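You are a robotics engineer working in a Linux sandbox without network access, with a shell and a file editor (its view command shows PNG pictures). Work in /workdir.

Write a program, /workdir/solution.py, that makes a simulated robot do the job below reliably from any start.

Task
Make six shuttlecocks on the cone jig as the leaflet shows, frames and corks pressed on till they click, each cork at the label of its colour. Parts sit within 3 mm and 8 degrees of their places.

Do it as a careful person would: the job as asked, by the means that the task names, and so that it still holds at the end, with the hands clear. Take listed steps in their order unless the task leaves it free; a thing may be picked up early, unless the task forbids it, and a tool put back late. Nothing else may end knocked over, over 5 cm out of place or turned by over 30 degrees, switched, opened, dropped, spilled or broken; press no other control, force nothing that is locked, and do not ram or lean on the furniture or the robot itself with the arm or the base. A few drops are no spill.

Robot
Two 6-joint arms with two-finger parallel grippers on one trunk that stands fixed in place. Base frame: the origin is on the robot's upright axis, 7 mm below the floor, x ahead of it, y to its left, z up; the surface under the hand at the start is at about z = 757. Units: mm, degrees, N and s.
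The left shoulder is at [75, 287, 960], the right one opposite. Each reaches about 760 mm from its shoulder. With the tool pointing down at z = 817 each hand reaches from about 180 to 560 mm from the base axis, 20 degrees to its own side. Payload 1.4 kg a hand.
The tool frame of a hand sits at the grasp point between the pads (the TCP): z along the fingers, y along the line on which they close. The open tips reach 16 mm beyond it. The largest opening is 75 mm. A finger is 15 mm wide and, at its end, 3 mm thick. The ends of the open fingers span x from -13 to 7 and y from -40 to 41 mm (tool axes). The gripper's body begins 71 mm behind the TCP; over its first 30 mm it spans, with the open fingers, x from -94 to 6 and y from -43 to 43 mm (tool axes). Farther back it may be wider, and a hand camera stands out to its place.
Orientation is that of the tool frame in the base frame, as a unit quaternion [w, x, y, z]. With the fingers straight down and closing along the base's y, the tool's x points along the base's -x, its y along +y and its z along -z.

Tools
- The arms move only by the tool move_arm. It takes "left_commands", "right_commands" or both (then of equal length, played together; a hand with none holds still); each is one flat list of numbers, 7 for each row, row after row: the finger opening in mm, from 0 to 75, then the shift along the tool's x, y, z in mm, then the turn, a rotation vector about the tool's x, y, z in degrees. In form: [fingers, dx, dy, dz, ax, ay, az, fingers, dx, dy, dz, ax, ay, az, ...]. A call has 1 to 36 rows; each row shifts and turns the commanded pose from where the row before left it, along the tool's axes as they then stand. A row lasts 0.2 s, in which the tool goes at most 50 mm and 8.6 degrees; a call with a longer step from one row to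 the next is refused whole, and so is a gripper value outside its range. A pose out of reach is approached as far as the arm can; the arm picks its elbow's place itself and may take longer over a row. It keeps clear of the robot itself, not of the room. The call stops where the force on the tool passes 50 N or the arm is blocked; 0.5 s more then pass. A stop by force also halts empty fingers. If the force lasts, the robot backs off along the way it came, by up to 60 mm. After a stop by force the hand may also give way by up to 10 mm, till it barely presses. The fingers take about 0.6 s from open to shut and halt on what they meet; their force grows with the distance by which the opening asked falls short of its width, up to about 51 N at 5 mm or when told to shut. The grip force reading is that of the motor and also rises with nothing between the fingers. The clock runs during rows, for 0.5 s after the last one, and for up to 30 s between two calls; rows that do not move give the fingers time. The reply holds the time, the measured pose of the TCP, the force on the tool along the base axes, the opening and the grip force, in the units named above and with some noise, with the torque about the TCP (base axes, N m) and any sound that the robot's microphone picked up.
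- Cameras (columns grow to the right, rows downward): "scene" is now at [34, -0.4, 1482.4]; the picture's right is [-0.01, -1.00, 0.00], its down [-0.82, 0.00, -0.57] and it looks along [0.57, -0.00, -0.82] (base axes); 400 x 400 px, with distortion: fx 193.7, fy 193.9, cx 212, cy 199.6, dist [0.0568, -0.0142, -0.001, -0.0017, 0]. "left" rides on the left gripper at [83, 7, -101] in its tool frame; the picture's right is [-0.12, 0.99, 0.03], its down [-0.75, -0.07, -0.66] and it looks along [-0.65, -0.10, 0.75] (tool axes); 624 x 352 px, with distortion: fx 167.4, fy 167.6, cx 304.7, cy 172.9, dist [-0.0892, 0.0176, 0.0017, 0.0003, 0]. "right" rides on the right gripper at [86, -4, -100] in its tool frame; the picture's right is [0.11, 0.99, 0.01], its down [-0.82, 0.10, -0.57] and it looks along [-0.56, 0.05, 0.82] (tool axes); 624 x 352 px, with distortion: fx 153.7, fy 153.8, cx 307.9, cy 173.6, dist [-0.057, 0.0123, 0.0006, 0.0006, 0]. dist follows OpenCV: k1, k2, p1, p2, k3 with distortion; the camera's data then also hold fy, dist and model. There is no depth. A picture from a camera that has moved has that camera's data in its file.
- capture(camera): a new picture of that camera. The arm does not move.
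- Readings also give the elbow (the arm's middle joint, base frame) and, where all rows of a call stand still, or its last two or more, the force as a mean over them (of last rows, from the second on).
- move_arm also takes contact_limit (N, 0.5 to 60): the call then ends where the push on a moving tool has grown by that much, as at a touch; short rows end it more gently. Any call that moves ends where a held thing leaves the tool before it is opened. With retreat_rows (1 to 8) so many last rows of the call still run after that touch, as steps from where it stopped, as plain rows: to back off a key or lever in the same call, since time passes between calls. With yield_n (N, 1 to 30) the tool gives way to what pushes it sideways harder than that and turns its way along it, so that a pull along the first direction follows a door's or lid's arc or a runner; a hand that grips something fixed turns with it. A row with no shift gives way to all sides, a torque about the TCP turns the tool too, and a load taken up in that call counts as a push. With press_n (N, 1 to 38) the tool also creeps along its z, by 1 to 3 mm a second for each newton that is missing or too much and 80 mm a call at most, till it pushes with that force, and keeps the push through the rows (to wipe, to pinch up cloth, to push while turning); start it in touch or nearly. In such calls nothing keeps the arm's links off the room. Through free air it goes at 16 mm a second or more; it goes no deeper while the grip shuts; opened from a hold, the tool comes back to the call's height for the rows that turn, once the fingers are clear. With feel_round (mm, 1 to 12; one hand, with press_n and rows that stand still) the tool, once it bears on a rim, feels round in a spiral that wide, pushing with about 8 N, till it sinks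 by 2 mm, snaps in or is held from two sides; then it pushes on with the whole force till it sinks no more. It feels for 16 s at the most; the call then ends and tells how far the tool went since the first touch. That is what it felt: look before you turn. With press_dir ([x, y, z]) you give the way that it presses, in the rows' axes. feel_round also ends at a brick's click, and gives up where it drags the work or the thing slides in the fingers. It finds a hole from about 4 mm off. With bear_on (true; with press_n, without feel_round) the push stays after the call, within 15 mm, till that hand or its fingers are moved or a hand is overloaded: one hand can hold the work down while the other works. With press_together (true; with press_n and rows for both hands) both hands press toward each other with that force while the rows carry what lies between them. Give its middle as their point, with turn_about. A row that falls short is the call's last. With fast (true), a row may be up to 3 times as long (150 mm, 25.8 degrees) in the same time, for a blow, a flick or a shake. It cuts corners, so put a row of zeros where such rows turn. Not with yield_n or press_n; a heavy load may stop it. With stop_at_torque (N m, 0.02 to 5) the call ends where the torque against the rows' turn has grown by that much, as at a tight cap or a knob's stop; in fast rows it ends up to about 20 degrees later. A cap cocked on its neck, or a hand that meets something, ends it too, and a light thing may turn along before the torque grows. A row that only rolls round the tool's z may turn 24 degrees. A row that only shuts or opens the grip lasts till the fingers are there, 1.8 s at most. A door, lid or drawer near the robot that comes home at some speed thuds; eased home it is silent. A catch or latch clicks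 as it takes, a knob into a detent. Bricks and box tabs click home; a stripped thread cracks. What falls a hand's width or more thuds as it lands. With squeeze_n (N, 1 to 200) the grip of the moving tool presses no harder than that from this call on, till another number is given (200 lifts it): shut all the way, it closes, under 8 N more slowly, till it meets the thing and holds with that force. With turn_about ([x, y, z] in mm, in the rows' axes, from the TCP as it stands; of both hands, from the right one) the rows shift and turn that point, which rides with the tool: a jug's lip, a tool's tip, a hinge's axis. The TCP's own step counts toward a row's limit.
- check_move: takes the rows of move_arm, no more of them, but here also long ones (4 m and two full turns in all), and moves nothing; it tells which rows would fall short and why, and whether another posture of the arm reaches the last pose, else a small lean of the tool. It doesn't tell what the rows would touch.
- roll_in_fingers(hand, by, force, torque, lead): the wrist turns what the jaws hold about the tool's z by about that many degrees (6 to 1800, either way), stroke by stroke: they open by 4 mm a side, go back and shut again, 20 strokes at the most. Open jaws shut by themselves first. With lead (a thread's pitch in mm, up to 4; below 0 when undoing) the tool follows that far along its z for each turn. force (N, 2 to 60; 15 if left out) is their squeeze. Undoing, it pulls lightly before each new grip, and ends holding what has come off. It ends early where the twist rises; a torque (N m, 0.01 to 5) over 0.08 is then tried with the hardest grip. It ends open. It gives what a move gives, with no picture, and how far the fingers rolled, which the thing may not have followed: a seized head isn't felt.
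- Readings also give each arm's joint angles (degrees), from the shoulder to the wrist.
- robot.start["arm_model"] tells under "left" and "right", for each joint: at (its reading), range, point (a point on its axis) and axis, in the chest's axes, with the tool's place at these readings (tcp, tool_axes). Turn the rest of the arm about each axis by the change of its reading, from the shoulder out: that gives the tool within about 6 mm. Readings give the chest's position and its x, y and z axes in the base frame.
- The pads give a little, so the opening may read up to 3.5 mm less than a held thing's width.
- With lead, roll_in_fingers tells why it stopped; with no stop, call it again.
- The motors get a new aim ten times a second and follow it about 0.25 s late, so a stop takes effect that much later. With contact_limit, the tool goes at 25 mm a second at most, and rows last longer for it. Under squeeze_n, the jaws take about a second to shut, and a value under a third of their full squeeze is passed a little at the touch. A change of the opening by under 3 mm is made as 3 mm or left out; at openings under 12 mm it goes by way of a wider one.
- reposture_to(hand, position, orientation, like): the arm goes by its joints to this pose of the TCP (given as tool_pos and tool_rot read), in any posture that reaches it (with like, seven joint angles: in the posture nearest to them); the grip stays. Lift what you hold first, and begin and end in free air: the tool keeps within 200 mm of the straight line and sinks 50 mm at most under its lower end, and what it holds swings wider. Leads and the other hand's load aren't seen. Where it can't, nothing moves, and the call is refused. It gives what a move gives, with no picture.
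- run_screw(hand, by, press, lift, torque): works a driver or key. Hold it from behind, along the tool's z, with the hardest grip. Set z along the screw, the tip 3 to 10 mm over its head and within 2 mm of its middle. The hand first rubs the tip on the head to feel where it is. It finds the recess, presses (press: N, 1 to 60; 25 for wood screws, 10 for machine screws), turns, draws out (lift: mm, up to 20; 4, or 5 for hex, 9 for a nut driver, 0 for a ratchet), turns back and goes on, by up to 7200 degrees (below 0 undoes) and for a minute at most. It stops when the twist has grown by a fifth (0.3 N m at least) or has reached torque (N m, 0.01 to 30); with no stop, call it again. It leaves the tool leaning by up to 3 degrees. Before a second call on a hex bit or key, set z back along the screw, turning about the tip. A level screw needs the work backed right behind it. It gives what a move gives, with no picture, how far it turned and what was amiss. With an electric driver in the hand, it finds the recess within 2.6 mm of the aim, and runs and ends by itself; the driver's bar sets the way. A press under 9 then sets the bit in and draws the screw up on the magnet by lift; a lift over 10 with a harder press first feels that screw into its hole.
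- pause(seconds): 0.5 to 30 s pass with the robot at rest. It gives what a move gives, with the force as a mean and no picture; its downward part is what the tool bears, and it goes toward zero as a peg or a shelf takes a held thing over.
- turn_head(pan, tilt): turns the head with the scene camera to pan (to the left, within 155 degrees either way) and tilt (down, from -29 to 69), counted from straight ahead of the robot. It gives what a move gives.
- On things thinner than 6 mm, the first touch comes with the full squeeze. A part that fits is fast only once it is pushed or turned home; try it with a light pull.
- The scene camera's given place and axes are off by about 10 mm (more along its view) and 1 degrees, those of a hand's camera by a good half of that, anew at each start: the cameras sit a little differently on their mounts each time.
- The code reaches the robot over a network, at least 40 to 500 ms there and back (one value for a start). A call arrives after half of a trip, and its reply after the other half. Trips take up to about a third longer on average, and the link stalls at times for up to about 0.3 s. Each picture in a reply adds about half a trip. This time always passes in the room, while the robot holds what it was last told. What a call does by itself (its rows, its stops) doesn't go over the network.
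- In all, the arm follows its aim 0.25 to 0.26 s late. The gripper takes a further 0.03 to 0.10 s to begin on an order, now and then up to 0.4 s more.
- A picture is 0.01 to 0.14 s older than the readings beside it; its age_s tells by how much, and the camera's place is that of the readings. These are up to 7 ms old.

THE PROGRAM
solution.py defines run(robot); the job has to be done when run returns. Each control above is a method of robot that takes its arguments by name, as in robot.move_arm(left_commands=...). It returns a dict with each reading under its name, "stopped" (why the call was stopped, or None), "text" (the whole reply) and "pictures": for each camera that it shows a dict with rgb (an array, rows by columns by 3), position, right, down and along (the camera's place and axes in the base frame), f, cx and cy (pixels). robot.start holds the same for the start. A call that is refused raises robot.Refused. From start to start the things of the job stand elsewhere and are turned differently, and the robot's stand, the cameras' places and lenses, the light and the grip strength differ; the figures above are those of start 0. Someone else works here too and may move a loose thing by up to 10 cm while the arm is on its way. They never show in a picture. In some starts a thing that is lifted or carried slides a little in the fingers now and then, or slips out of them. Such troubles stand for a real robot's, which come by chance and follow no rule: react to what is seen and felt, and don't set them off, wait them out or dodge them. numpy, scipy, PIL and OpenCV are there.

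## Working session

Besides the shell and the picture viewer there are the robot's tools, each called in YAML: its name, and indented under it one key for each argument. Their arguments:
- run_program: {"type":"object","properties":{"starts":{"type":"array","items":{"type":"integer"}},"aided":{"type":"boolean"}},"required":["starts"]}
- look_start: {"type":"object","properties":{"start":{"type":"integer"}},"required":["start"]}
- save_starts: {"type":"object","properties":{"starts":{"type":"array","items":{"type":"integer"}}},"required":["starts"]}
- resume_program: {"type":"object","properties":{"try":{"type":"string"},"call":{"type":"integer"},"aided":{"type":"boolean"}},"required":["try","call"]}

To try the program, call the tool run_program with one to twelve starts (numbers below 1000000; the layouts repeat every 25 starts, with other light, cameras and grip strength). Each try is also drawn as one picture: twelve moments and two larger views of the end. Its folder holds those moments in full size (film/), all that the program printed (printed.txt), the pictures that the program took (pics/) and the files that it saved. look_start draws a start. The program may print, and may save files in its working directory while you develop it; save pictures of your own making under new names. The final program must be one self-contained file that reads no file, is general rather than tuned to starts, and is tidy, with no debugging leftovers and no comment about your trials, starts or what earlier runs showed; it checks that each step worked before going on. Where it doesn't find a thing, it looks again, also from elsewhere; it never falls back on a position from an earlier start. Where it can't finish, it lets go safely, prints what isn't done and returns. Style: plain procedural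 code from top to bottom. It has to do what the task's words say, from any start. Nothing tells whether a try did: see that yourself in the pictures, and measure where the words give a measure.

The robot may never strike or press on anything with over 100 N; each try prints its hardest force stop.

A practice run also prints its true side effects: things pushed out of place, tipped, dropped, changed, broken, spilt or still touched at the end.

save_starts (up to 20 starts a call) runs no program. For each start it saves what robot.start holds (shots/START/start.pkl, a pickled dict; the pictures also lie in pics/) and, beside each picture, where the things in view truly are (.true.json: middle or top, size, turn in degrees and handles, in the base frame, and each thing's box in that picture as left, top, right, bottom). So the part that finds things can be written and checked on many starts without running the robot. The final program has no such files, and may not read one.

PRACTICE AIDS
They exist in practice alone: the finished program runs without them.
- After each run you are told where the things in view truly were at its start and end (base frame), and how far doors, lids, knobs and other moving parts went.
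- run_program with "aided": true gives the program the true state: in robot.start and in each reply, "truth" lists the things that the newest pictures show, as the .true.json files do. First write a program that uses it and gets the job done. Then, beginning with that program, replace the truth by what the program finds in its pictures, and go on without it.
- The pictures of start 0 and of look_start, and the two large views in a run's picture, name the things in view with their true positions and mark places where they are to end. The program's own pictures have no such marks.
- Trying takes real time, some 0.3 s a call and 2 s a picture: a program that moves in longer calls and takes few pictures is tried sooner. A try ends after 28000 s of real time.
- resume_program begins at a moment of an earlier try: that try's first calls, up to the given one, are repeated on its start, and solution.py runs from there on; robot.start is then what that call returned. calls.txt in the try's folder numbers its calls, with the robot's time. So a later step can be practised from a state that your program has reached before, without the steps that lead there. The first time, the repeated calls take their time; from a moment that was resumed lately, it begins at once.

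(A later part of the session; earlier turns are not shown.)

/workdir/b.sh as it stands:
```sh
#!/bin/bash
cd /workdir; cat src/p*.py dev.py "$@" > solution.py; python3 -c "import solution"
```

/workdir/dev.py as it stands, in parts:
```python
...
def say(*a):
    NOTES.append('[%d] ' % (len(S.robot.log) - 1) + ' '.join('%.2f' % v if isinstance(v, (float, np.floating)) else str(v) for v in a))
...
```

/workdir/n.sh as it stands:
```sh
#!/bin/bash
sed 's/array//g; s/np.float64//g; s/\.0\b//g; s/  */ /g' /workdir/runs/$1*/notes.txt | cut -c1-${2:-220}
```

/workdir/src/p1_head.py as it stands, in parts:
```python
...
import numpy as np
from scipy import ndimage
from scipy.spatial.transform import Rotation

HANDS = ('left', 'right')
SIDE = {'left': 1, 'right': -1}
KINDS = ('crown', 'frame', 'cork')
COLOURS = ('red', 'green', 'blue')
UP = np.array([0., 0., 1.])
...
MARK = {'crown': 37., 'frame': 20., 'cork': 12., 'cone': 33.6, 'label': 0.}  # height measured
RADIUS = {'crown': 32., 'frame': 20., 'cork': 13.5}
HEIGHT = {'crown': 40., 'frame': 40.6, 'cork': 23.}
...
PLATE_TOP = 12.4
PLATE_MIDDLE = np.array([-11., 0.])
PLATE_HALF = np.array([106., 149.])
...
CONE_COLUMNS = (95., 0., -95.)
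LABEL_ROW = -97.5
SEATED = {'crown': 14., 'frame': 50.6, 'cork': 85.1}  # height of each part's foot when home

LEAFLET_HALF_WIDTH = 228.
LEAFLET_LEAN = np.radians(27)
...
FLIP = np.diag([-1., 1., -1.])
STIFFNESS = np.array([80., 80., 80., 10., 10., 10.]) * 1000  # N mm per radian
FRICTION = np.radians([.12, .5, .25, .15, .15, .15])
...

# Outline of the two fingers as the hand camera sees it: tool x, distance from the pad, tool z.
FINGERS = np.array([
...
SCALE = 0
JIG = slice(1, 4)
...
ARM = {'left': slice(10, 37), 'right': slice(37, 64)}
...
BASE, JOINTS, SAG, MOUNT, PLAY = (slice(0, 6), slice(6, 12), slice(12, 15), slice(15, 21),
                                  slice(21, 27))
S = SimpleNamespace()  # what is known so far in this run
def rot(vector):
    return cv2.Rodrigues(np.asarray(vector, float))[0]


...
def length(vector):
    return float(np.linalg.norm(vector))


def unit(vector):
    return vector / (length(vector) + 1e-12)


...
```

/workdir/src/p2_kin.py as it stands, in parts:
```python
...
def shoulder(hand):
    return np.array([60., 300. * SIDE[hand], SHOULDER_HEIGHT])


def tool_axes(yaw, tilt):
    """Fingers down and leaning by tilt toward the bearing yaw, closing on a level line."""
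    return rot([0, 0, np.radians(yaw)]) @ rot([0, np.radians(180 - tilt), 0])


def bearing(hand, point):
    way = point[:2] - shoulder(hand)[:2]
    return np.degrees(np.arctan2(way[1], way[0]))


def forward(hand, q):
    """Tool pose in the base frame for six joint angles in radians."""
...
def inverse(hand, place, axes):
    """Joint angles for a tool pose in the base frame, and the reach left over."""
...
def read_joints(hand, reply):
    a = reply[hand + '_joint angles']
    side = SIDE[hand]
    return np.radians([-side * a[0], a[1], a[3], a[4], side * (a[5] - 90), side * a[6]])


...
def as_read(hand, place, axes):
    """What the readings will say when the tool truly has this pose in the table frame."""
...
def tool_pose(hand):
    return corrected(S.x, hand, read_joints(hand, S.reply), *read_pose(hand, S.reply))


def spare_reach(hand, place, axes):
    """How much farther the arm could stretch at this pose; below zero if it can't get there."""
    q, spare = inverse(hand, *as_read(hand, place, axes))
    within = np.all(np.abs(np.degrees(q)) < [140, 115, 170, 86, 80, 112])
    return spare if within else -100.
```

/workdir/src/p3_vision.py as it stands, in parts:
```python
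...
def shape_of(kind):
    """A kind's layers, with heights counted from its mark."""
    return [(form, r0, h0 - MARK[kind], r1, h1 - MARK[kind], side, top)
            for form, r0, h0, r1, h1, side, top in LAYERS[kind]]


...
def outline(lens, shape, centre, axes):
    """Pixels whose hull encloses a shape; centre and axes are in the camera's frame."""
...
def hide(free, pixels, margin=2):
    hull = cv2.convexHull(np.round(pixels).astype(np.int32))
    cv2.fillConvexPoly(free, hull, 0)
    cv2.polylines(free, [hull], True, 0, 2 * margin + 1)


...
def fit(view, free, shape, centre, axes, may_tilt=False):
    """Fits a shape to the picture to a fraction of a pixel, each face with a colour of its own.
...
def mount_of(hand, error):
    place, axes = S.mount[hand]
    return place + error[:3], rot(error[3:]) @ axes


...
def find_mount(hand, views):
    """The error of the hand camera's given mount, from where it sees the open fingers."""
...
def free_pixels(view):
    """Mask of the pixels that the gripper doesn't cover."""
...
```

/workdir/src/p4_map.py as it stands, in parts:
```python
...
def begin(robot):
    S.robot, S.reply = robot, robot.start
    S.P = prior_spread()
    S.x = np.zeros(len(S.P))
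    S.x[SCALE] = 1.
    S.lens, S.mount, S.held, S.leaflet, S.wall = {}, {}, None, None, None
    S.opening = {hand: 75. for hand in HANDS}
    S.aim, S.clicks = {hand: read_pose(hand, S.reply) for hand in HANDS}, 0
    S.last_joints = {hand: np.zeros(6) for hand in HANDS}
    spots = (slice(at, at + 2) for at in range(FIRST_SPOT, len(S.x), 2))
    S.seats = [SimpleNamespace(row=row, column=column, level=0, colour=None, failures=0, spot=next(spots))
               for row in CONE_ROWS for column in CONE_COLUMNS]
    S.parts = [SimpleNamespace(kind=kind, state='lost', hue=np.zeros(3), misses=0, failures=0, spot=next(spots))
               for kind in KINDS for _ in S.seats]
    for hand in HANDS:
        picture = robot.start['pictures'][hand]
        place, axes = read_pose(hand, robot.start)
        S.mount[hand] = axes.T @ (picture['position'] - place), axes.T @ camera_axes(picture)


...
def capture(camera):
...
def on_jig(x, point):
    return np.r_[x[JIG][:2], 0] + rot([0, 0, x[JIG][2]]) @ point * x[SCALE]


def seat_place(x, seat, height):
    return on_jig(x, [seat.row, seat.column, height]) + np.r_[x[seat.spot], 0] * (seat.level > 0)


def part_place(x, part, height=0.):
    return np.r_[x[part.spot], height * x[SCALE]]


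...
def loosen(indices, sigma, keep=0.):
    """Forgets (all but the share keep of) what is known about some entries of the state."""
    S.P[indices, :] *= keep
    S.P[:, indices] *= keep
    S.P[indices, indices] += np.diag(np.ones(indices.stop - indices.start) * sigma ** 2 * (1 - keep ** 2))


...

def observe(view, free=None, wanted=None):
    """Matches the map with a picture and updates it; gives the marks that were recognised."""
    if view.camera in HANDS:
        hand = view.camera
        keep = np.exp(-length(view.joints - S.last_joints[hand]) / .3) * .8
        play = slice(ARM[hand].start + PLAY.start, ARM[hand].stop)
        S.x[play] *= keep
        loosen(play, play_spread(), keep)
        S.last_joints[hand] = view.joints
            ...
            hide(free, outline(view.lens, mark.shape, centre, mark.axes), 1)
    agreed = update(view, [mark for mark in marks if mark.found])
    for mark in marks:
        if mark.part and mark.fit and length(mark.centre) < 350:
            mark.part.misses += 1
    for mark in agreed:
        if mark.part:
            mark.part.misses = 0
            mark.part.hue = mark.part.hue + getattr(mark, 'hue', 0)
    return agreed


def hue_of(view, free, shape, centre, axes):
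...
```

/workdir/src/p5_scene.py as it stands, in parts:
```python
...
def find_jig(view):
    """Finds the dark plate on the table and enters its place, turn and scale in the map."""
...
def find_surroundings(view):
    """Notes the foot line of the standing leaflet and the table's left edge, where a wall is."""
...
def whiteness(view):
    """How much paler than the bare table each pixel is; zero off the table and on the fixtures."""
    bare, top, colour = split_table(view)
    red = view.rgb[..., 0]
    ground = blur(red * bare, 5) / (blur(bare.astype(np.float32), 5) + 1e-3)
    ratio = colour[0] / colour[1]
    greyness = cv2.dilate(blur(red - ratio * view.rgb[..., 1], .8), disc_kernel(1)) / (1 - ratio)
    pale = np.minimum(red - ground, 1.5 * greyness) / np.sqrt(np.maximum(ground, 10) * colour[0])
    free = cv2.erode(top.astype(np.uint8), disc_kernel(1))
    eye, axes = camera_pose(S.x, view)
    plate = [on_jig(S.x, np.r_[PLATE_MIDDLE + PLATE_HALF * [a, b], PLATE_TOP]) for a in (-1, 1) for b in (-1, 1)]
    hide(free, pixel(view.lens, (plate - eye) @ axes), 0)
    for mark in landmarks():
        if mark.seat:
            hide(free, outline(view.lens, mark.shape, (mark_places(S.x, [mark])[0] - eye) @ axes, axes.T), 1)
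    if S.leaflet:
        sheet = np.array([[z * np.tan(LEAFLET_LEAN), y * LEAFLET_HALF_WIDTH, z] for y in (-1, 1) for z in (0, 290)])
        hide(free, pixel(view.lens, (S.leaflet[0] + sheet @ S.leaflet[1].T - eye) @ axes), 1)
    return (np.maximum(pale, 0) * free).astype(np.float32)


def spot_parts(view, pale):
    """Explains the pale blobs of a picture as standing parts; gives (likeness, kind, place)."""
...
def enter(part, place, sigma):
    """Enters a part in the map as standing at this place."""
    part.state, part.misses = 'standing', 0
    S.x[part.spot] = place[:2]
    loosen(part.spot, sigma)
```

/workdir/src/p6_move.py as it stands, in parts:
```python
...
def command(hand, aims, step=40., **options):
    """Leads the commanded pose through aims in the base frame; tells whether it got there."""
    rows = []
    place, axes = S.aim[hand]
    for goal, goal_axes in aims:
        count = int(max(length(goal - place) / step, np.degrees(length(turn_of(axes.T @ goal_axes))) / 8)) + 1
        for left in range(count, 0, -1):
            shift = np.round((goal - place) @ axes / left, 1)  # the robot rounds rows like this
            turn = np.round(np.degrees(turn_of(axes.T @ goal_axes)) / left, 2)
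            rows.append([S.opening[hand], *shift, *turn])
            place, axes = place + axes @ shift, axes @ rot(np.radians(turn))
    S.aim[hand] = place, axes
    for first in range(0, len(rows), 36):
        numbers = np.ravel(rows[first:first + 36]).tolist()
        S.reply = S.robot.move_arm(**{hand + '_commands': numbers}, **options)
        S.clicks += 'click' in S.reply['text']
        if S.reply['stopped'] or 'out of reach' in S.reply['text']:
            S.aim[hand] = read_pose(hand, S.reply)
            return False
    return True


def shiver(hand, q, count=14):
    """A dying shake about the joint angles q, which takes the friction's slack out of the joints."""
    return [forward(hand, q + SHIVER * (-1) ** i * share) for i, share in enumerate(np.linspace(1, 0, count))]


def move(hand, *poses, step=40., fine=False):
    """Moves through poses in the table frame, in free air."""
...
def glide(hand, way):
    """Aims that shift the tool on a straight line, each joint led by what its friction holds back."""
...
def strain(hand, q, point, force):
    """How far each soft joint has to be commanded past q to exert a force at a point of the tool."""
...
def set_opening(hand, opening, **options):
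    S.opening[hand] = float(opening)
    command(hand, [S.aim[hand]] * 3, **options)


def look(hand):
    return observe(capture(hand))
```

View /workdir/v/a.png

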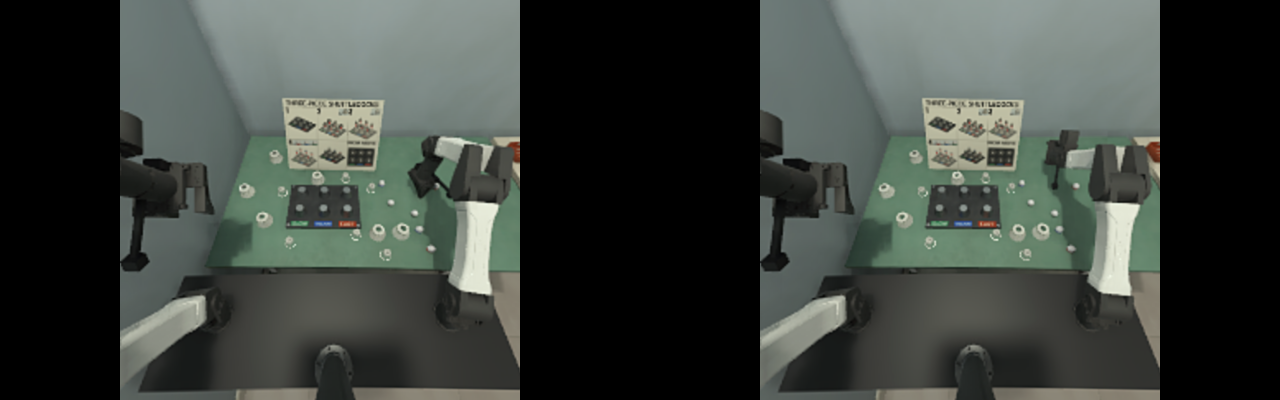

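```bash
cd /workdir && python3 - <<'EOF'
p=open('src/p1_head.py').read()
p=p.replace("from scipy import ndimage\n","from scipy import ndimage\nfrom scipy.optimize import linear_sum_assignment\n")
p=p.replace("SEATED = {'crown': 14., 'frame': 50.6, 'cork': 85.1}  # height of each part's foot when home\n",
"""SEATED = {'crown': 14.2, 'frame': 50.6, 'cork': 85.7}  # height of each part's foot when home
ENTERED = {'crown': .3, 'frame': 1.3, 'cork': 1.7}  # how much higher it rests before the press
PERCHED = {'crown': 5.2, 'frame': 4.6, 'cork': 5.6}  # and when it has missed and stands on the rim
""")
p=p.replace("LEAFLET_HALF_WIDTH = 228.","LEAFLET_HALF_WIDTH = 220.")
p=p.replace("# Outline of the two fingers","""# Gripping: crowns by the collar, frames by the peg, corks by their straight side.
TIP_CORNER = np.array([7.2, 0., 16.5])
TIP_HEIGHT = {'crown': 27., 'frame': 34.5, 'cork': 0.}
TIP_RISE = {'crown': 3., 'frame': 0., 'cork': 12.}  # how much higher the tips still get a hold
LANDING = {'crown': 0., 'frame': 2., 'cork': 1.}  # the tips are set down on the hub or the table
GRIP_WIDTH = {'crown': 40.5, 'frame': 10.1, 'cork': 25.5}
OPEN_WIDTH = {'crown': 57., 'frame': 17.5, 'cork': 41.}
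TILTS = tuple(range(12, 61, 4))
PRESS_FORCES = (5., 10., 14., 18., 21., 24., 27., 30., 33., 36., 39.)
WRIST_STRAIN = .3  # radians; not far beyond this the arm counts as blocked

# Outline of the two fingers""")
p=p.replace("STIFFNESS = np.array([80., 80., 80., 10., 10., 10.])","STIFFNESS = np.array([75., 72., 72., 9.3, 9.3, 9.3])")
open('src/p1_head.py','w').write(p)

p=open('src/p2_kin.py').read()
p=p.replace("[140, 115, 170, 86, 80, 112]","[140, 113, 168, 84, 80, 110]")
open('src/p2_kin.py','w').write(p)

p=open('src/p5_scene.py').read()
p=p.replace("y * LEAFLET_HALF_WIDTH, z]","y * LEAFLET_HALF_WIDTH * S.x[SCALE], z]")
open('src/p5_scene.py','w').write(p)

p=open('src/p6_move.py').read()
p=p.replace("S.clicks += 'click' in S.reply['text']","S.clicks += any(sound in S.reply['text'].partition('heard')[2] for sound in ('snap', 'click'))")
p=p[:p.index("def look(")]
open('src/p6_move.py','w').write(p)

p=open('src/p4_map.py').read()
p=p.replace("def observe(view, free=None, wanted=None):","def observe(view, free=None):")
p=p.replace("    S.last_joints =","    S.label_hues = {column: np.zeros(3) for column in CONE_COLUMNS}\n    S.last_joints =")
p=p.replace("""            mark.part.hue = mark.part.hue + getattr(mark, 'hue', 0)
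""","""            mark.part.hue = mark.part.hue + getattr(mark, 'hue', 0)
        elif not mark.seat:
            S.label_hues[mark.column] += mark.hue
""")
p=p.replace("level=0, colour=None, failures=0","level=0, failures=0")
p=p.rstrip()+'''


def colour_of(hue):
    return COLOURS[np.argmax(hue)] if length(hue) > .1 else None


'''
open('src/p4_map.py','w').write(p)
EOF
cat > src/p7_plan.py <<'EOF'
# ---------------------------------------------------------------- planning

def raised(pose, height):
    return pose[0] + height * UP, pose[1]


def tilt_of(axes):
    return np.degrees(np.arctan2(-axes[2, 0], -axes[2, 2]))


def yaw_of(axes):
    return np.degrees(np.arctan2(-axes[0, 1], axes[1, 1]))


def stack_top(seat):
    if not seat.level:
        return PLATE_TOP + MARK['cone']
    return SEATED[KINDS[seat.level - 1]] + HEIGHT[KINDS[seat.level - 1]]


def posts(ignore=()):
    """What stands on the table and the jig, as rows of x, y, foot radius, top radius, height."""
    rows = [[*S.x[part.spot], RADIUS[part.kind], max(.62 * RADIUS[part.kind], 11.), HEIGHT[part.kind]]
            for part in standing_parts() if not any(part is other for other in ignore)]
    rows += [[*seat_place(S.x, seat, 0.)[:2], 35., 18., stack_top(seat)] for seat in S.seats
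             if not any(seat is other for other in ignore)]
    return np.array(rows) * np.r_[1, 1, [S.x[SCALE]] * 3]


def room_around(points, ignore=()):
    """How far points are from the parts, the jig, the leaflet, the wall and the robot's deck."""
    x, y, z = points.T
    px, py, foot, top, height = posts(ignore).T[..., None]
    beside = np.hypot(x - px, y - py) - foot + (foot - top) * np.clip(z / height, 0, 1)
    gaps = [np.hypot(np.maximum(beside, 0), np.maximum(z - height, 0)).min(0)]
    on_plate = (points - on_jig(S.x, np.r_[PLATE_MIDDLE, 0])) @ rot([0, 0, S.x[JIG][2]])
    gaps.append((np.abs(on_plate) - np.r_[PLATE_HALF, PLATE_TOP] * S.x[SCALE]).max(1))
    gaps.append(np.polyval(S.wall, x) + 25 - y)
    gaps.append(np.maximum(x - 160, z - 100))
    if S.leaflet:
        behind, along, _ = ((points - S.leaflet[0]) @ S.leaflet[1]).T
        gaps.append(np.max([z * np.sin(LEAFLET_LEAN) - behind * np.cos(LEAFLET_LEAN), behind - 220,
                            np.abs(along) - LEAFLET_HALF_WIDTH * S.x[SCALE]], 0) - 4)
    return np.min(gaps, 0)


def camera_ball(hand):
    place, axes = mount_of(hand, S.x[ARM[hand]][MOUNT])
    return np.r_[place - 6 * axes[:, 2], 12.]


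def hand_balls(hand, opening):
    """Balls that stand for the gripper and its camera: x, y, z in the tool frame, and radius."""
    finger = [(0, 1.5, 12, 2), (3, 4, -12, 4), (-28, 2, -12, 3), (-50, 3, -39, 3), (-4, 15, -52, 10)]
    body = [(x, 43, z, 2) for x in (-94, -44, 6) for z in (-71, -110, -160)]
    half = np.vstack([np.add(finger, [0, opening / 2, 0, 0]), body])
    camera = camera_ball(hand)
    return np.vstack([half, half * [1, -1, 1, 1], [(6, 0, -71, 2), (45, 0, -120, 12)],
                      camera + np.outer([-8, 0, 8], [0, 1, 0, 0])])


def clearance(hand, pose, opening, ignore=()):
    balls = hand_balls(hand, opening)
    return (room_around(pose[0] + balls[:, :3] @ pose[1].T, ignore) - balls[:, 3]).min()


def grip_pose(hand, kind, foot, tilt, yaw):
    """The tool's pose for holding an upright part; higher if the camera would meet the table."""
    axes = tool_axes(yaw, tilt)
    ahead = np.interp(tilt, [0, 10, 20, 32, 45, 55], [7, 5, 3, 1.5, .3, -.5])
    tips = foot + TIP_HEIGHT[kind] * S.x[SCALE] * UP - ahead * rot([0, 0, np.radians(yaw)])[:, 0]
    pose = tips - axes @ TIP_CORNER, axes
    return raised(pose, np.clip(-camera_height(hand, pose), 0, TIP_RISE[kind] * S.x[SCALE]))


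def camera_height(hand, pose):
    ball = camera_ball(hand)
    return pose[0][2] + pose[1][2] @ ball[:3] - ball[3]


def best_yaw(hand, kind, foot, tilt, ignore):
    """The cost and the yaw of the best way to hold a part here with this tilt."""
    best = np.inf, 0.
    for swing in (0, 15, -15, 30, -30, 50, -50, 70, -70):
        cost = abs(swing) * (.03 + tilt / 300)
        if cost >= best[0]:
            break
        yaw = bearing(hand, foot) + swing
        pose = grip_pose(hand, kind, foot, tilt, yaw)
        spare = min(spare_reach(hand, *raised(pose, height)) for height in (0, 20))
        if spare < 2:
            if spare > -100 and not swing:
                break
            continue
        room = clearance(hand, pose, OPEN_WIDTH[kind] * S.x[SCALE], ignore)
        if room > 4 and camera_height(hand, pose) > -4:
            best = min(best, (cost + .7 * max(16 - room, 0) + .5 * max(16 - spare, 0), yaw))
    return best


def ways_to(kind, foot, ignore, most_tilt=90.):
    """For each hand and tilt that can hold a part here: the cost and the yaw."""
    ways = {}
    for hand in HANDS:
        distance = length((foot - shoulder(hand))[:2])
        for tilt in TILTS:
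            if tilt <= most_tilt and distance < 520 + 4.5 * tilt:
                cost, yaw = best_yaw(hand, kind, foot, tilt, ignore)
                if cost < np.inf:
                    ways[hand, tilt] = cost + (tilt - 14) ** 2 / 60, yaw
    return ways


def ways_to_part(part):
    return ways_to(part.kind, part_place(S.x, part), [part])


def ways_to_seat(seat):
    kind = KINDS[seat.level]
    ways = ways_to(kind, seat_place(S.x, seat, SEATED[kind]), [seat], 52.)
    least = min((tilt for _, tilt in ways), default=0)
    return {key: way for key, way in ways.items() if key[1] <= max(32, least + 4)}


def suits(part, seat):
    return part.kind != 'cork' or colour_of(part.hue) == colour_of(S.label_hues[seat.column])


def choose(parts, seats):
    """Shares the parts out to the seats; gives the first part, its seat, and the ways to both."""
    picks, drops = [ways_to_part(part) for part in parts], [ways_to_seat(seat) for seat in seats]
    costs = np.full((len(parts), len(seats)), 1e4)
    for i, j in np.ndindex(costs.shape):
        if suits(parts[i], seats[j]):
            direct = [picks[i][key][0] + drops[j][key][0] for key in picks[i] if key in drops[j]]
            costs[i, j] = min(direct + [60. if picks[i] else 300.]) + 100 * (parts[i].failures + seats[j].failures)
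    i, j = min(zip(*linear_sum_assignment(costs)), key=lambda pair: costs[pair] - seats[pair[1]].row)
    return (parts[i], seats[j], picks[i], drops[j]) if costs[i, j] < 1e4 else None


def free_spot(hand, tilt, part, taker):
    """A bare place where this hand can set a part down and the taker can get it easily."""
    grid = np.array([[x, y, 5.] for x in range(260, 620, 20) for y in range(-420, 361, 20)])
    room = room_around(grid, [part]) - RADIUS[part.kind]
    awkward = sum(np.maximum(np.abs(np.linalg.norm((grid - shoulder(who))[:, :2], axis=1) - 400) - 70, 0)
                  for who in (hand, taker))
    costs = awkward / 8 + np.maximum(60 - room, 0) / 4 + np.linalg.norm(grid[:, :2] - S.x[part.spot], axis=1) / 60
    options = []
    for index in [index for index in np.argsort(costs) if room[index] > 15][:120]:
        if options and costs[index] > min(options)[0]:
            break
        foot = grid[index] * [1, 1, 0]
        cost, yaw = best_yaw(hand, part.kind, foot, tilt, [part])
        cost += min(best_yaw(taker, part.kind, foot, lean, [part])[0] for lean in (20, 32))
        options.append((costs[index] + cost, index, yaw))
    cost, index, yaw = min(options, default=(np.inf, 0, 0))
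    return (grid[index] * [1, 1, 0], yaw) if cost < np.inf else None


def aloft(hand, place, yaw, tilt):
    """A pose over a place, high enough to pass over everything and leaning as its reach needs."""
    for lean in np.arange(tilt, tilt + 45, 3):
        axes = tool_axes(yaw, lean)
        below = max(18., -camera_height(hand, (np.zeros(3), axes)), -axes[2] @ S.held.foot if S.held else 0)
        pose = np.r_[place[:2], max(place[2], posts()[:, 4].max() + below + 22)], axes
        if spare_reach(hand, *pose) > 4:
            return pose
        if lean > max(tilt, 30):
            place = place + 10 * unit(np.r_[(shoulder(hand) - place)[:2], 0])
    return pose


def route(hand, goal):
    """Poses that lead up, over everything and round the leaflet, and down to the goal."""
    def polar(pose):
        swing = bearing(hand, pose[0])
        return np.array([length((pose[0] - shoulder(hand))[:2]), swing, pose[0][2],
                         (yaw_of(pose[1]) - swing + 180) % 360 - 180, tilt_of(pose[1])])

    start, end = polar(tool_pose(hand)), polar(goal)
    count = int(max(np.abs(end - start) / [35, 4, 35, 6, 6])) + 2
    poses = []
    for index, (radius, swing, height, yaw, tilt) in enumerate(np.linspace(start, end, count)):
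        for back in range(0, 200 if 0 < index < count - 1 else 1, 15):
            place = shoulder(hand) * [1, 1, 0] + rot([0, 0, np.radians(swing)]) @ [radius - back, 0, height]
            pose = aloft(hand, place, swing + yaw, tilt)
            if clearance(hand, pose, 60.) > 12 or radius - back < 350:
                break
        poses.append(pose)
    return poses + [goal]


EOF
cat > src/p8_job.py <<'EOF'
# ---------------------------------------------------------------- looking around

def park(hand):
    if S.busy == hand:
        place = np.array([260., 320. if hand == 'left' else -400., 310.])
        move(hand, *route(hand, (place, tool_axes(bearing(hand, place), 25.))))
        S.busy = None


def travel(hand, goal, fine=True):
    """Takes a hand over the table to a pose, with the other one out of its way."""
    if S.busy not in (None, hand):
        park(S.busy)
    S.busy = hand
    return move(hand, *route(hand, goal), fine=fine)


def look(hand):
    """Takes a picture with a hand's camera and brings the map and the held part up to date."""
    view = capture(hand)
    free = free_pixels(view)
    if S.held:
        follow_held(view, free)
    return observe(view, free)


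def follow_held(view, free):
    """Notes how the held part has shifted in the fingers, and masks it in the picture."""
    held, shape = S.held, shape_of(S.held.part.kind)
    place, axes = mount_of(view.camera, S.x[ARM[view.camera]][MOUNT])
    mark = MARK[held.part.kind] * S.x[SCALE]
    centre, part_axes = (held.foot + mark * held.axes[:, 2] - place) @ axes, axes.T @ held.axes
    hide(free, outline(view.lens, shape, centre, part_axes))


def overview():
    """Looks for the lost parts with the head camera, both arms out of its view."""
    park(S.busy or 'left')
    view = capture('scene')
    observe(view)
    x_low, x_high, y_low = 170, 860, -680
    spots = [spot for spot in spot_parts(view, whiteness(view))
             if spot[0] > .55 and x_low < spot[2][0] < x_high and spot[2][1] > y_low]
    for part in standing_parts():
        near = [spot for spot in spots if length(spot[2][:2] - S.x[part.spot]) < 14]
        spots = [spot for spot in spots if not any(spot is other for other in near)]
        if not near:
            part.state = 'lost'
    for kind in KINDS:
        lost = [part for part in S.parts if part.kind == kind and part.state == 'lost']
        for part, spot in zip(lost, [spot for spot in spots if spot[1] == kind]):
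            enter(part, spot[2], 30.)
            part.hue = np.zeros(3)
    observe(view)
    return view


def survey():
    """Maps the table from the head, then from each hand, which also measures the arms' errors."""
    for hand in HANDS:
        place = np.array([260., 320. if hand == 'left' else -400., 310.])
        move(hand, (place, tool_axes(bearing(hand, place), 25.)))
    for pan, tilt in ((0, 58), (8, 52), (-8, 62)):
        S.reply = S.robot.turn_head(pan=pan, tilt=tilt)
        view = capture('scene')
        if find_jig(view):
            break
    else:
        return False
    find_surroundings(view)
    overview()
    for hand in HANDS:
        views, S.busy = [], hand
        for x, y, z, tilt, swing in ((400, 250, 210, 10, -15), (420, 100, 170, 10, 0),
                                     (330, 150, 130, 20, 25), (430, 300, 130, 5, -20)):
            place = np.array([x, y * SIDE[hand], z], float)
            move(hand, (place, tool_axes(bearing(hand, place) + swing * SIDE[hand], tilt)))
            views.append(capture(hand))
        S.x[ARM[hand]][MOUNT] = find_mount(hand, views)
        for hand_view in views:
            observe(hand_view)
        park(hand)
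    find_surroundings(view)
    overview()
    return True


# ---------------------------------------------------------------- handling the parts

def off_by(hand, pose):
    return tool_pose(hand)[0] - pose[0]


def lower(hand, pose):
    goal = as_read(hand, *pose)
    return command(hand, glide(hand, goal[0] - S.aim[hand][0]) + [goal])


def holding(hand):
    return S.reply[hand + '_opening'] > .6 * S.held.width


def sees(hand, part):
    return any(mark.part is part for mark in look(hand))


def visit(hand, part, tilt, yaw):
    """Brings the open hand over a part; tells whether the part is still there."""
    S.opening[hand] = OPEN_WIDTH['crown'] * S.x[SCALE]
    pose = grip_pose(hand, part.kind, part_place(S.x, part), tilt, yaw)
    height = max(35., HEIGHT[part.kind] + 45 - camera_height(hand, pose))
    back = rot([0, 0, np.radians(bearing(hand, pose[0]))])[:, 0] * (spare_reach(hand, *raised(pose, height)) < 5)
    travel(hand, (pose[0] + height * UP - 12 * back, pose[1]))
    if sees(hand, part):
        return True
    loosen(part.spot, 8.)
    if not sees(hand, part):
        part.state = 'lost'
    return part.state == 'standing'


def pick(hand, part, tilt, yaw):
    """Grips a standing part and lifts it a little; tells whether the hand has it."""
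    def grip():
        return grip_pose(hand, kind, part_place(S.x, part), tilt, yaw)

    kind, scale, colour = part.kind, S.x[SCALE], colour_of(part.hue)
    if not visit(hand, part, tilt, yaw) or colour_of(part.hue) != colour:
        return False
    S.opening[hand] = OPEN_WIDTH[kind] * scale
    for _ in range(4):
        move(hand, raised(grip(), 20. if kind == 'cork' else 13.), step=10., fine=True)
        look(hand)
        if part.misses > 1:
            part.state = 'lost'
            return False
        if not part.misses and length(off_by(hand, grip())[:2]) < 1.5:
            break
    lower(hand, raised(grip(), -LANDING[kind]))
    for _ in range(3):
        if abs(off_by(hand, raised(grip(), -LANDING[kind] / 2))[2]) > 1.5:
            move(hand, raised(grip(), -LANDING[kind]), fine=True)
    say('pick', kind, hand, tilt, part_place(S.x, part)[:2], 'off', off_by(hand, grip()))
    set_opening(hand, 0.)
    width = S.reply[hand + '_opening']
    if abs(width - GRIP_WIDTH[kind] * scale) > 2.5:
        say('BAD WIDTH', width)
        set_opening(hand, OPEN_WIDTH['crown'] * scale)
        move(hand, raised(grip(), 35.), step=10.)
        loosen(part.spot, 5.)
        part.failures += 1
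        return False
    loosen(part.spot, 1.5)
    look(hand)
    place, axes = tool_pose(hand)
    part.state = 'held'
    S.held = SimpleNamespace(part=part, width=width, foot=(part_place(S.x, part) - place) @ axes,
                             axes=axes.T @ rot([0, 0, np.radians(yaw_of(axes))]))
    move(hand, raised((place, axes), 25.), step=10.)
    return True


def carry_pose(foot, yaw):
    """The tool's pose that has the held part upright with its foot at a place."""
    axes = rot([0, 0, np.radians(yaw)]) @ S.held.axes.T
    return foot - axes @ S.held.foot, axes


def let_go(hand):
    """Opens the hand and rises straight off the part."""
    kind, S.held = S.held.part.kind, None
    set_opening(hand, max(OPEN_WIDTH[kind], 36.) * S.x[SCALE])
    pose = tool_pose(hand)
    move(hand, raised(pose, 18.), aloft(hand, pose[0] + 35 * UP, yaw_of(pose[1]), tilt_of(pose[1])), step=12.)


def lose_held(hand):
    say('LOST', S.held.part.kind, S.reply['stopped'])
    S.held.part.state = 'lost'
    let_go(hand)


def set_down(hand, foot, yaw):
    """Stands the held part on the table."""
    part = S.held.part
    travel(hand, carry_pose(foot + 25 * UP, yaw))
    if not holding(hand):
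        return lose_held(hand)
    look(hand)
    move(hand, carry_pose(foot + 9 * UP, yaw), step=10., fine=True)
    lower(hand, carry_pose(foot - 1.5 * UP, yaw))
    place, axes = tool_pose(hand)
    enter(part, place + axes @ S.held.foot, 3.)
    let_go(hand)
    say('set down', foot, sees(hand, part))


def insert(hand, seat, yaw):
    """Lowers the held part onto its seat, trying places around it until the part sinks in."""
    def home():
        return carry_pose(seat_place(S.x, seat, SEATED[kind]), yaw)

    kind = S.held.part.kind
    perched, entered = PERCHED[kind] * S.x[SCALE], ENTERED[kind] * S.x[SCALE]
    travel(hand, raised(home(), 40. if kind == 'crown' else 22.))
    for attempt in range(24):
        if not holding(hand):
            return False
        look(hand)
        aside = rot([0, 0, 2.4 * attempt])[:, 0] * .55 * np.sqrt(max(attempt - 1, 0))
        for _ in range(3):
            move(hand, (home()[0] + aside + (perched + 4.5) * UP, home()[1]), step=8., fine=True)
            look(hand)
            if length((off_by(hand, home()) - aside)[:2]) < .9:
                break
        a = off_by(hand, home())
        rim = as_read(hand, home()[0] + aside + (perched - 2) * UP, home()[1])
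        q = inverse(hand, *rim)[0]
        q = q + strain(hand, q, S.held.foot, -1.1 * UP)
        command(hand, glide(hand, rim[0] - S.aim[hand][0]) + shiver(hand, q, 10))
        say('  peck', attempt, a, off_by(hand, home()))
        if holding(hand) and off_by(hand, home())[2] < (perched + entered) / 2:
            return True
    return False


def press(hand):
    """Pushes the held part straight down, harder and harder; tells whether it clicked."""
    q, start, clicks = read_joints(hand, S.reply), tool_pose(hand), S.clicks
    down = strain(hand, q, S.held.foot, -UP)
    outward = strain(hand, q, S.held.foot, rot([0, 0, q[0]])[:, 0])
    for force in PRESS_FORCES:
        lean = max(force * down[3] - WRIST_STRAIN, 0) / -outward[3]
        pushed = command(hand, [forward(hand, q + force * down + lean * outward)] * 3, step=12.)
        if not pushed or S.clicks > clicks or length(off_by(hand, start)) > 7 + .6 * force:
            break
    say('  press', force, S.clicks > clicks, off_by(hand, start), S.reply.get(hand + '_mean force'), lean, S.reply['stopped'])
    if pushed:
        command(hand, [forward(hand, q + share * (force * down + lean * outward)) for share in (.75, .5, .25, 0, 0)])
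    return S.clicks > clicks


def fit_part(hand, seat, yaw):
    """Puts the held part on a seat and presses it home."""
    part = S.held.part
    for _ in range(3):
        if insert(hand, seat, yaw) and (part.kind == 'crown' or press(hand)):
            part.state = 'fitted'
            seat.level += 1
            let_go(hand)
            say('fitted', part.kind, seat.row, seat.column, [round(m.fit.score, 2) for m in look(hand) if m.seat is seat])
            return
        if not holding(hand):
            return lose_held(hand)
    seat.failures += 1
    set_down(hand, *(free_spot(hand, tilt_of(tool_pose(hand)[1]), part, hand) or (part_place(S.x, part), yaw)))


def relay(part, picks, taker):
    """Moves a part to a place from which the taker can fit it."""
    for hand, tilt in sorted(picks, key=picks.get)[:4]:
        spot = free_spot(hand, tilt, part, taker)
        if spot:
            if pick(hand, part, tilt, picks[hand, tilt][1]):
                set_down(hand, *spot)
            return
    part.failures += 1


def work_step():
    """Does the next piece of work in the leaflet's order; tells whether there was any."""
    seats = [seat for seat in S.seats if seat.level < len(KINDS) and seat.failures < 3]
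    if not seats:
        return False
    level = min(seat.level for seat in seats)
    seats = [seat for seat in seats if seat.level == level]
    if any(part.state == 'lost' or part.state == 'standing' and part.misses > 4 for part in S.parts):
        say('OVERVIEW', [(part.kind, part.state, part.misses, S.x[part.spot]) for part in S.parts if part.state == 'lost' or part.misses > 4])
        overview()
        for part in S.parts:
            part.misses = 0
    parts = [part for part in standing_parts() if part.kind == KINDS[level] and part.failures < 4]
    for part in parts:
        if part.kind == 'cork' and not colour_of(part.hue):
            picks = ways_to_part(part)
            part.failures += .5
            if picks:
                hand, tilt = min(picks, key=picks.get)
                visit(hand, part, tilt, picks[hand, tilt][1])
                return True
    choice = choose(parts, seats) if parts else None
    if not choice:
        for seat in seats:
            seat.failures += 1
        return True
    part, seat, picks, drops = choice
    direct = {key: picks[key][0] + drops[key][0] for key in picks if key in drops}
    if direct:
        hand, tilt = min(direct, key=direct.get)
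        if pick(hand, part, tilt, picks[hand, tilt][1]):
            fit_part(hand, seat, drops[hand, tilt][1])
    elif drops:
        relay(part, picks, min(drops, key=drops.get)[0])
    else:
        seat.failures += 1
    return True


def run(robot):
    begin(robot)
    if not survey():
        print('Not done: the cone jig was not found.')
        return
    for _ in range(90):
        if not work_step():
            break
    park(S.busy or 'left')
    for seat in S.seats:
        if seat.level < len(KINDS):
            print('Not done: the %s cone at the %s label lacks: %s.' % (
                'far' if seat.row > 0 else 'near', colour_of(S.label_hues[seat.column]), ', '.join(KINDS[seat.level:])))
EOF
sed -i 's/    S.lens, S.mount, S.held, S.leaflet, S.wall = {}, {}, None, None, None/    S.lens, S.mount = {}, {}\n    S.held = S.busy = S.leaflet = S.wall = None/' src/p4_map.py
echo 'run = harness(run)' > xr.py; ./b.sh xr.py
```

```text
(no output)
```

run_program:
  starts: [6,1]
  aided: true

```text
start 6: the program ran to its end; ended at 2253 s after 913 calls; force stops 0; side effects: none; picture: runs/015_start6/film.png
truly, at the start (base frame, mm): feather crown middle [344.0, -230.0, 764.0], turned -80.0 degrees; feather crown middle [331.0, 277.0, 764.0], turned -169.0 degrees; feather crown middle [408.0, 245.0, 764.0], turned -140.0 degrees; feather crown middle [442.0, 347.0, 764.0], turned 11.0 degrees; feather crown middle [516.0, 305.0, 764.0], turned -144.0 degrees; feather crown middle [471.0, -198.0, 764.0], turned -158.0 degrees; nylon frame middle [275.0, -27.0, 765.0], turned 143.0 degrees; green-striped cork middle [498.0, -313.0, 756.0], turned -125.0 degrees; nylon frame middle [303.0, -133.0, 765.0], turned -94.0 degrees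; green-striped cork middle [335.0, -368.0, 756.0], turned 103.0 degrees; nylon frame middle [403.0, -144.0, 765.0], turned -67.0 degrees; blue-striped cork middle [422.0, -317.0, 756.0], turned 162.0 degrees; nylon frame middle [326.0, 103.0, 765.0], turned 160.0 degrees; blue-striped cork middle [634.0, -322.0, 756.0], turned 151.0 degrees; nylon frame middle [553.0, -151.0, 765.0], turned -148.0 degrees; red-striped cork middle [499.0, -491.0, 756.0], turned 43.0 degrees
truly, at the end (base frame, mm): feather crown middle [524.0, -64.0, 779.0], turned -67.0 degrees; feather crown middle [443.0, 36.0, 779.0], turned 163.0 degrees; feather crown middle [538.0, 122.0, 779.0], turned -147.0 degrees; feather crown middle [531.0, 29.0, 779.0], turned -3.0 degrees; feather crown middle [450.0, 129.0, 779.0], turned -169.0 degrees; feather crown middle [436.0, -58.0, 779.0], turned -140.0 degrees; nylon frame middle [450.0, 129.0, 814.0], turned 175.0 degrees; green-striped cork middle [498.0, -313.0, 756.0], turned -125.0 degrees; nylon frame middle [538.0, 122.0, 814.0], turned -53.0 degrees; green-striped cork middle [335.0, -368.0, 756.0], turned 103.0 degrees; nylon frame middle [443.0, 36.0, 814.0], turned -51.0 degrees; blue-striped cork middle [422.0, -317.0, 756.0], turned 162.0 degrees; nylon frame middle [524.0, -64.0, 814.0], turned 134.0 degrees; blue-striped cork middle [634.0, -322.0, 756.0], turned 151.0 degrees; nylon frame middle [436.0, -58.0, 814.0], turned -131.0 degrees; red-striped cork middle [524.0, -64.0, 840.0], turned 92.0 degrees
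Not done: the far cone at the green label lacks: cork.
Not done: the far cone at the blue label lacks: cork.
Not done: the near cone at the green label lacks: cork.
Not done: the near cone at the blue label lacks: cork.
Not done: the near cone at the red label lacks: cork.

start 1: the program ran to its end; ended at 1905 s after 656 calls; force stops 0; side effects: none; picture: runs/015_start1/film.png
truly, at the start (base frame, mm): feather crown middle [300.0, 345.0, 779.0], turned 119.0 degrees; feather crown middle [477.0, 264.0, 779.0], turned 166.0 degrees; feather crown middle [292.0, 19.0, 779.0], turned 93.0 degrees; feather crown middle [310.0, 159.0, 779.0], turned -140.0 degrees; feather crown middle [642.0, 282.0, 779.0], turned 90.0 degrees; feather crown middle [363.0, -150.0, 779.0], turned -139.0 degrees; nylon frame middle [302.0, -74.0, 779.0], turned 78.0 degrees; green-striped cork middle [475.0, -333.0, 770.0], turned -84.0 degrees; nylon frame middle [304.0, -193.0, 779.0], turned -144.0 degrees; green-striped cork middle [318.0, -309.0, 770.0], turned 26.0 degrees; nylon frame middle [360.0, -249.0, 779.0], turned 80.0 degrees; blue-striped cork middle [413.0, -369.0, 770.0], turned -174.0 degrees; nylon frame middle [594.0, 376.0, 779.0], turned 82.0 degrees; blue-striped cork middle [354.0, -456.0, 770.0], turned -18.0 degrees; nylon frame middle [438.0, -144.0, 779.0], turned 6.0 degrees; red-striped cork middle [540.0, -399.0, 770.0], turned -39.0 degrees
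truly, at the end (base frame, mm): feather crown middle [300.0, 345.0, 779.0], turned 119.0 degrees; feather crown middle [529.0, 130.0, 794.0], turned 152.0 degrees; feather crown middle [292.0, 19.0, 779.0], turned 93.0 degrees; feather crown middle [310.0, 159.0, 779.0], turned -140.0 degrees; feather crown middle [642.0, 282.0, 779.0], turned 90.0 degrees; feather crown middle [363.0, -150.0, 779.0], turned -139.0 degrees; nylon frame middle [302.0, -74.0, 779.0], turned 78.0 degrees; green-striped cork middle [475.0, -333.0, 770.0], turned -84.0 degrees; nylon frame middle [304.0, -193.0, 779.0], turned -144.0 degrees; green-striped cork middle [318.0, -309.0, 770.0], turned 26.0 degrees; nylon frame middle [360.0, -249.0, 779.0], turned 80.0 degrees; blue-striped cork middle [413.0, -369.0, 770.0], turned -174.0 degrees; nylon frame middle [594.0, 376.0, 779.0], turned 82.0 degrees; blue-striped cork middle [354.0, -456.0, 770.0], turned -18.0 degrees; nylon frame middle [438.0, -144.0, 779.0], turned 6.0 degrees; red-striped cork middle [540.0, -399.0, 770.0], turned -39.0 degrees
Not done: the far cone at the green label lacks: frame, cork.
Not done: the far cone at the blue label lacks: crown, frame, cork.
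Not done: the far cone at the red label lacks: crown, frame, cork.
Not done: the near cone at the green label lacks: crown, frame, cork.
Not done: the near cone at the blue label lacks: crown, frame, cork.
Not done: the near cone at the red label lacks: crown, frame, cork.
```

```bash
cd /workdir; ./n.sh 015_start6 | sed 's/[][,()]//g'
```

```text
29 pick crown left 12 403.4 258.5 off -0.7 0.2 -0. 
37 peck 0  0. -0.7 10.7 -0.7 0.6 0.5
40 fitted crown 45.00 95.00 0.72
47 OVERVIEW 'crown' 'lost' 2  346.8 -217.5
55 OVERVIEW 'crown' 'lost' 2  346.9 -217.7
63 OVERVIEW 'crown' 'lost' 2  346.9 -217.8
71 OVERVIEW 'crown' 'lost' 2  347.  -217.8
79 OVERVIEW 'crown' 'lost' 2  346.9 -217.9
87 OVERVIEW 'crown' 'lost' 2  346.9 -218. 
95 OVERVIEW 'crown' 'lost' 2  346.9 -217.9
103 OVERVIEW 'crown' 'lost' 2  347.  -218.2
111 OVERVIEW 'crown' 'lost' 2  347. -218.
119 OVERVIEW 'crown' 'lost' 2  347.1 -218.1
127 OVERVIEW 'crown' 'lost' 2  347.1 -218.2
135 OVERVIEW 'crown' 'lost' 2  347.  -218.2
143 OVERVIEW 'crown' 'lost' 2  347.1 -218.2
151 OVERVIEW 'crown' 'lost' 2  347.2 -218.1
159 OVERVIEW 'crown' 'lost' 2  347.1 -218.3
167 OVERVIEW 'crown' 'lost' 2  347.1 -218.3
175 OVERVIEW 'crown' 'lost' 2  347.2 -218.3
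183 OVERVIEW 'crown' 'lost' 2  347.2 -218.3
191 OVERVIEW 'crown' 'lost' 2  347.1 -218.4
199 OVERVIEW 'crown' 'lost' 2  347.1 -218.4
207 OVERVIEW 'crown' 'lost' 2  347.2 -218.4
215 OVERVIEW 'crown' 'lost' 2  347.2 -218.4
223 OVERVIEW 'crown' 'lost' 2  347.3 -218.4
231 OVERVIEW 'crown' 'lost' 2  347.3 -218.5
239 OVERVIEW 'crown' 'lost' 2  347.2 -218.5
247 OVERVIEW 'crown' 'lost' 2  347.2 -218.5
255 OVERVIEW 'crown' 'lost' 2  347.2 -218.6
263 OVERVIEW 'crown' 'lost' 2  347.4 -218.5
271 OVERVIEW 'crown' 'lost' 2  347.3 -218.6
279 OVERVIEW 'crown' 'lost' 2  347.2 -218.5
287 OVERVIEW 'crown' 'lost' 2  347.5 -218.6
295 OVERVIEW 'crown' 'lost' 2  347.4 -218.7
303 OVERVIEW 'crown' 'lost' 2  347.3 -218.6
311 OVERVIEW 'crown' 'lost' 2  347.4 -218.6
319 OVERVIEW 'crown' 'lost' 2  347.3 -218.6
327 OVERVIEW 'crown' 'lost' 2  347.3 -218.8
335 OVERVIEW 'crown' 'lost' 2  347.5 -218.7
343 OVERVIEW 'crown' 'lost' 2  347.4 -218.6
351 OVERVIEW 'crown' 'lost' 2  347.3 -218.6
359 OVERVIEW 'crown' 'lost' 2  347.4 -218.8
367 OVERVIEW 'crown' 'lost' 2  347.2 -218.8
375 OVERVIEW 'crown' 'lost' 2  347.4 -218.8
383 OVERVIEW 'crown' 'lost' 2  347.4 -218.7
391 OVERVIEW 'crown' 'lost' 2  347.4 -218.9
399 OVERVIEW 'crown' 'lost' 2  347.4 -218.7
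407 OVERVIEW 'crown' 'lost' 2  347.4 -218.9
415 OVERVIEW 'crown' 'lost' 2  347.4 -218.8
423 OVERVIEW 'crown' 'lost' 2  347.4 -218.9
431 OVERVIEW 'crown' 'lost' 2  347.5 -218.9
439 OVERVIEW 'crown' 'lost' 2  347.4 -218.9
447 OVERVIEW 'crown' 'lost' 2  347.4 -219. 
455 OVERVIEW 'crown' 'lost' 2  347.4 -218.9
463 OVERVIEW 'crown' 'lost' 2  347.5 -219. 
471 OVERVIEW 'crown' 'lost' 2  347.4 -219. 
479 OVERVIEW 'crown' 'lost' 2  347.5 -219. 
487 OVERVIEW 'crown' 'lost' 2  347.3 -219. 
495 OVERVIEW 'crown' 'lost' 2  347.5 -219. 
503 OVERVIEW 'crown' 'lost' 2  347.4 -218.9
511 OVERVIEW 'crown' 'lost' 2  347.4 -218.9
519 OVERVIEW 'crown' 'lost' 2  347.4 -219. 
527 OVERVIEW 'crown' 'lost' 2  347.4 -219. 
535 OVERVIEW 'crown' 'lost' 2  347.4 -219. 
543 OVERVIEW 'crown' 'lost' 2  347.4 -219.1
551 OVERVIEW 'crown' 'lost' 2  347.4 -219. 
559 OVERVIEW 'crown' 'lost' 2  347.5 -218.9
567 OVERVIEW 'crown' 'lost' 2  347.4 -219.1
575 OVERVIEW 'crown' 'lost' 2  347.4 -219.1
583 OVERVIEW 'crown' 'lost' 2  347.5 -219.2
591 OVERVIEW 'crown' 'lost' 2  347.5 -219. 
599 OVERVIEW 'crown' 'lost' 2  347.4 -219.2
607 OVERVIEW 'crown' 'lost' 2  347.4 -219. 
615 OVERVIEW 'crown' 'lost' 2  347.5 -219.1
623 OVERVIEW 'crown' 'lost' 2  347.5 -219.1
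631 OVERVIEW 'crown' 'lost' 2  347.6 -219.2
639 OVERVIEW 'crown' 'lost' 2  347.5 -219.1
647 OVERVIEW 'crown' 'lost' 2  347.5 -219.2
657 OVERVIEW 'crown' 'lost' 2  347.4 -219.2
666 pick crown right 12  347.4 -219.1 off -0.5 -0.4 0.1
674 peck 0  0.4 0.1 10.5 0.1 0.4 1.9
677 fitted crown 45.00 -95.00 0.6
685 pick crown left 20 437.2 355.7 off -1.4 -0.4 -0.1
693 peck 0 0.5 0.4 9.4 -0.8 0.7 0.6
696 fitted crown 45.00 0.00 0.72
701 pick crown left 12 511.4 314.  off -1.5 2.4 -0.9
711 peck 0 -0. 0.1 9.6 -0.1 0.5 0.7
714 fitted crown -45.00 95.00 0.71
719 pick crown left 12 325.5 283.5 off -1. 0.4 -0.1
727 peck 0 -0.2 0.4 9.4 -0.9 0. 0.9
730 fitted crown -45.00 0.00 0.73
736 pick crown right 12  472.9 -187.3 off -0.9 0.1 -0.6
748 peck 0 -0.5 -0.3 8.7 0.1 0.1 0.3
751 fitted crown -45.00 -95.00 0.53
756 pick frame right 16 324. 111.4 off -0.3 0.8 -0.5
764 peck 0 -0.3 0.3 7.3 -0.4 0.1 1.3
768 press 18.00 True -1.2 -1.3 -5.7 -2.75 -0.81 16.92 0.00 None
772 fitted frame 45.00 -95.00 
778 pick frame left 12  304.4 -124.1 off  0.6 1. -0.4
790 peck 0  1.6 -0.5 10.3 -0.6 -1. 1.8
794 press 18.00 True -1.7 0.3 -6.6 1.2 -0.16 18.58 0.00 None
798 fitted frame 45.00 95.00 0.78
803 pick frame left 24 634.1 263.9 off  0.4 -0.2 -1.1
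811 peck 0 0.2 0.8 8.2 -0.7 1.5 0.7
816 press 21.00 True -3.7 2. -9.  0.47 -0.71 20.5 0.00 None
820 fitted frame 45.00 0.00 0.7
825 pick frame left 12 273.6 -19.  off -0.2 1.1 -1.4
833 peck 0 0.1 0.7 9.1 -0.6 1. 1.8
837 press 18.00 True -1. 0.5 -4.4 2.35 -0.89 18.2 0.00 None
841 fitted frame -45.00 95.00 0.77
847 pick frame right 16  403.4 -133.7 off  0.1 0.5 -0.9
855 peck 0  0.6 -0.3 11.6 -0.4 -0.3 1.5
860 press 21.00 True -3.1 -2.3 -7.9 1.55 2.25 20.78 0.00 None
864 fitted frame -45.00 0.00 0.69
869 pick frame right 12  553.8 -139.5 off -0.1 -0. -1.5
877 peck 0 -0.5 0.3 8.  -0.4 0. 1.3
883 press 24.00 True -2.3 -1.7 -6.5 -1 -0.32 23.39 0.00 None
887 fitted frame -45.00 -95.00 0.71
894 pick cork right 16  505.2 -480.1 off -0.9 -0.7 -0.8
902 peck 0 -0.8 -0.1 8.9 -0.6 -0.3 1.1
908 press 24.00 True -3.2 -1.5 -9.2 -2.1 -0.91 22.51 0.00 None
912 fitted cork 45.00 -95.00 0.72
```

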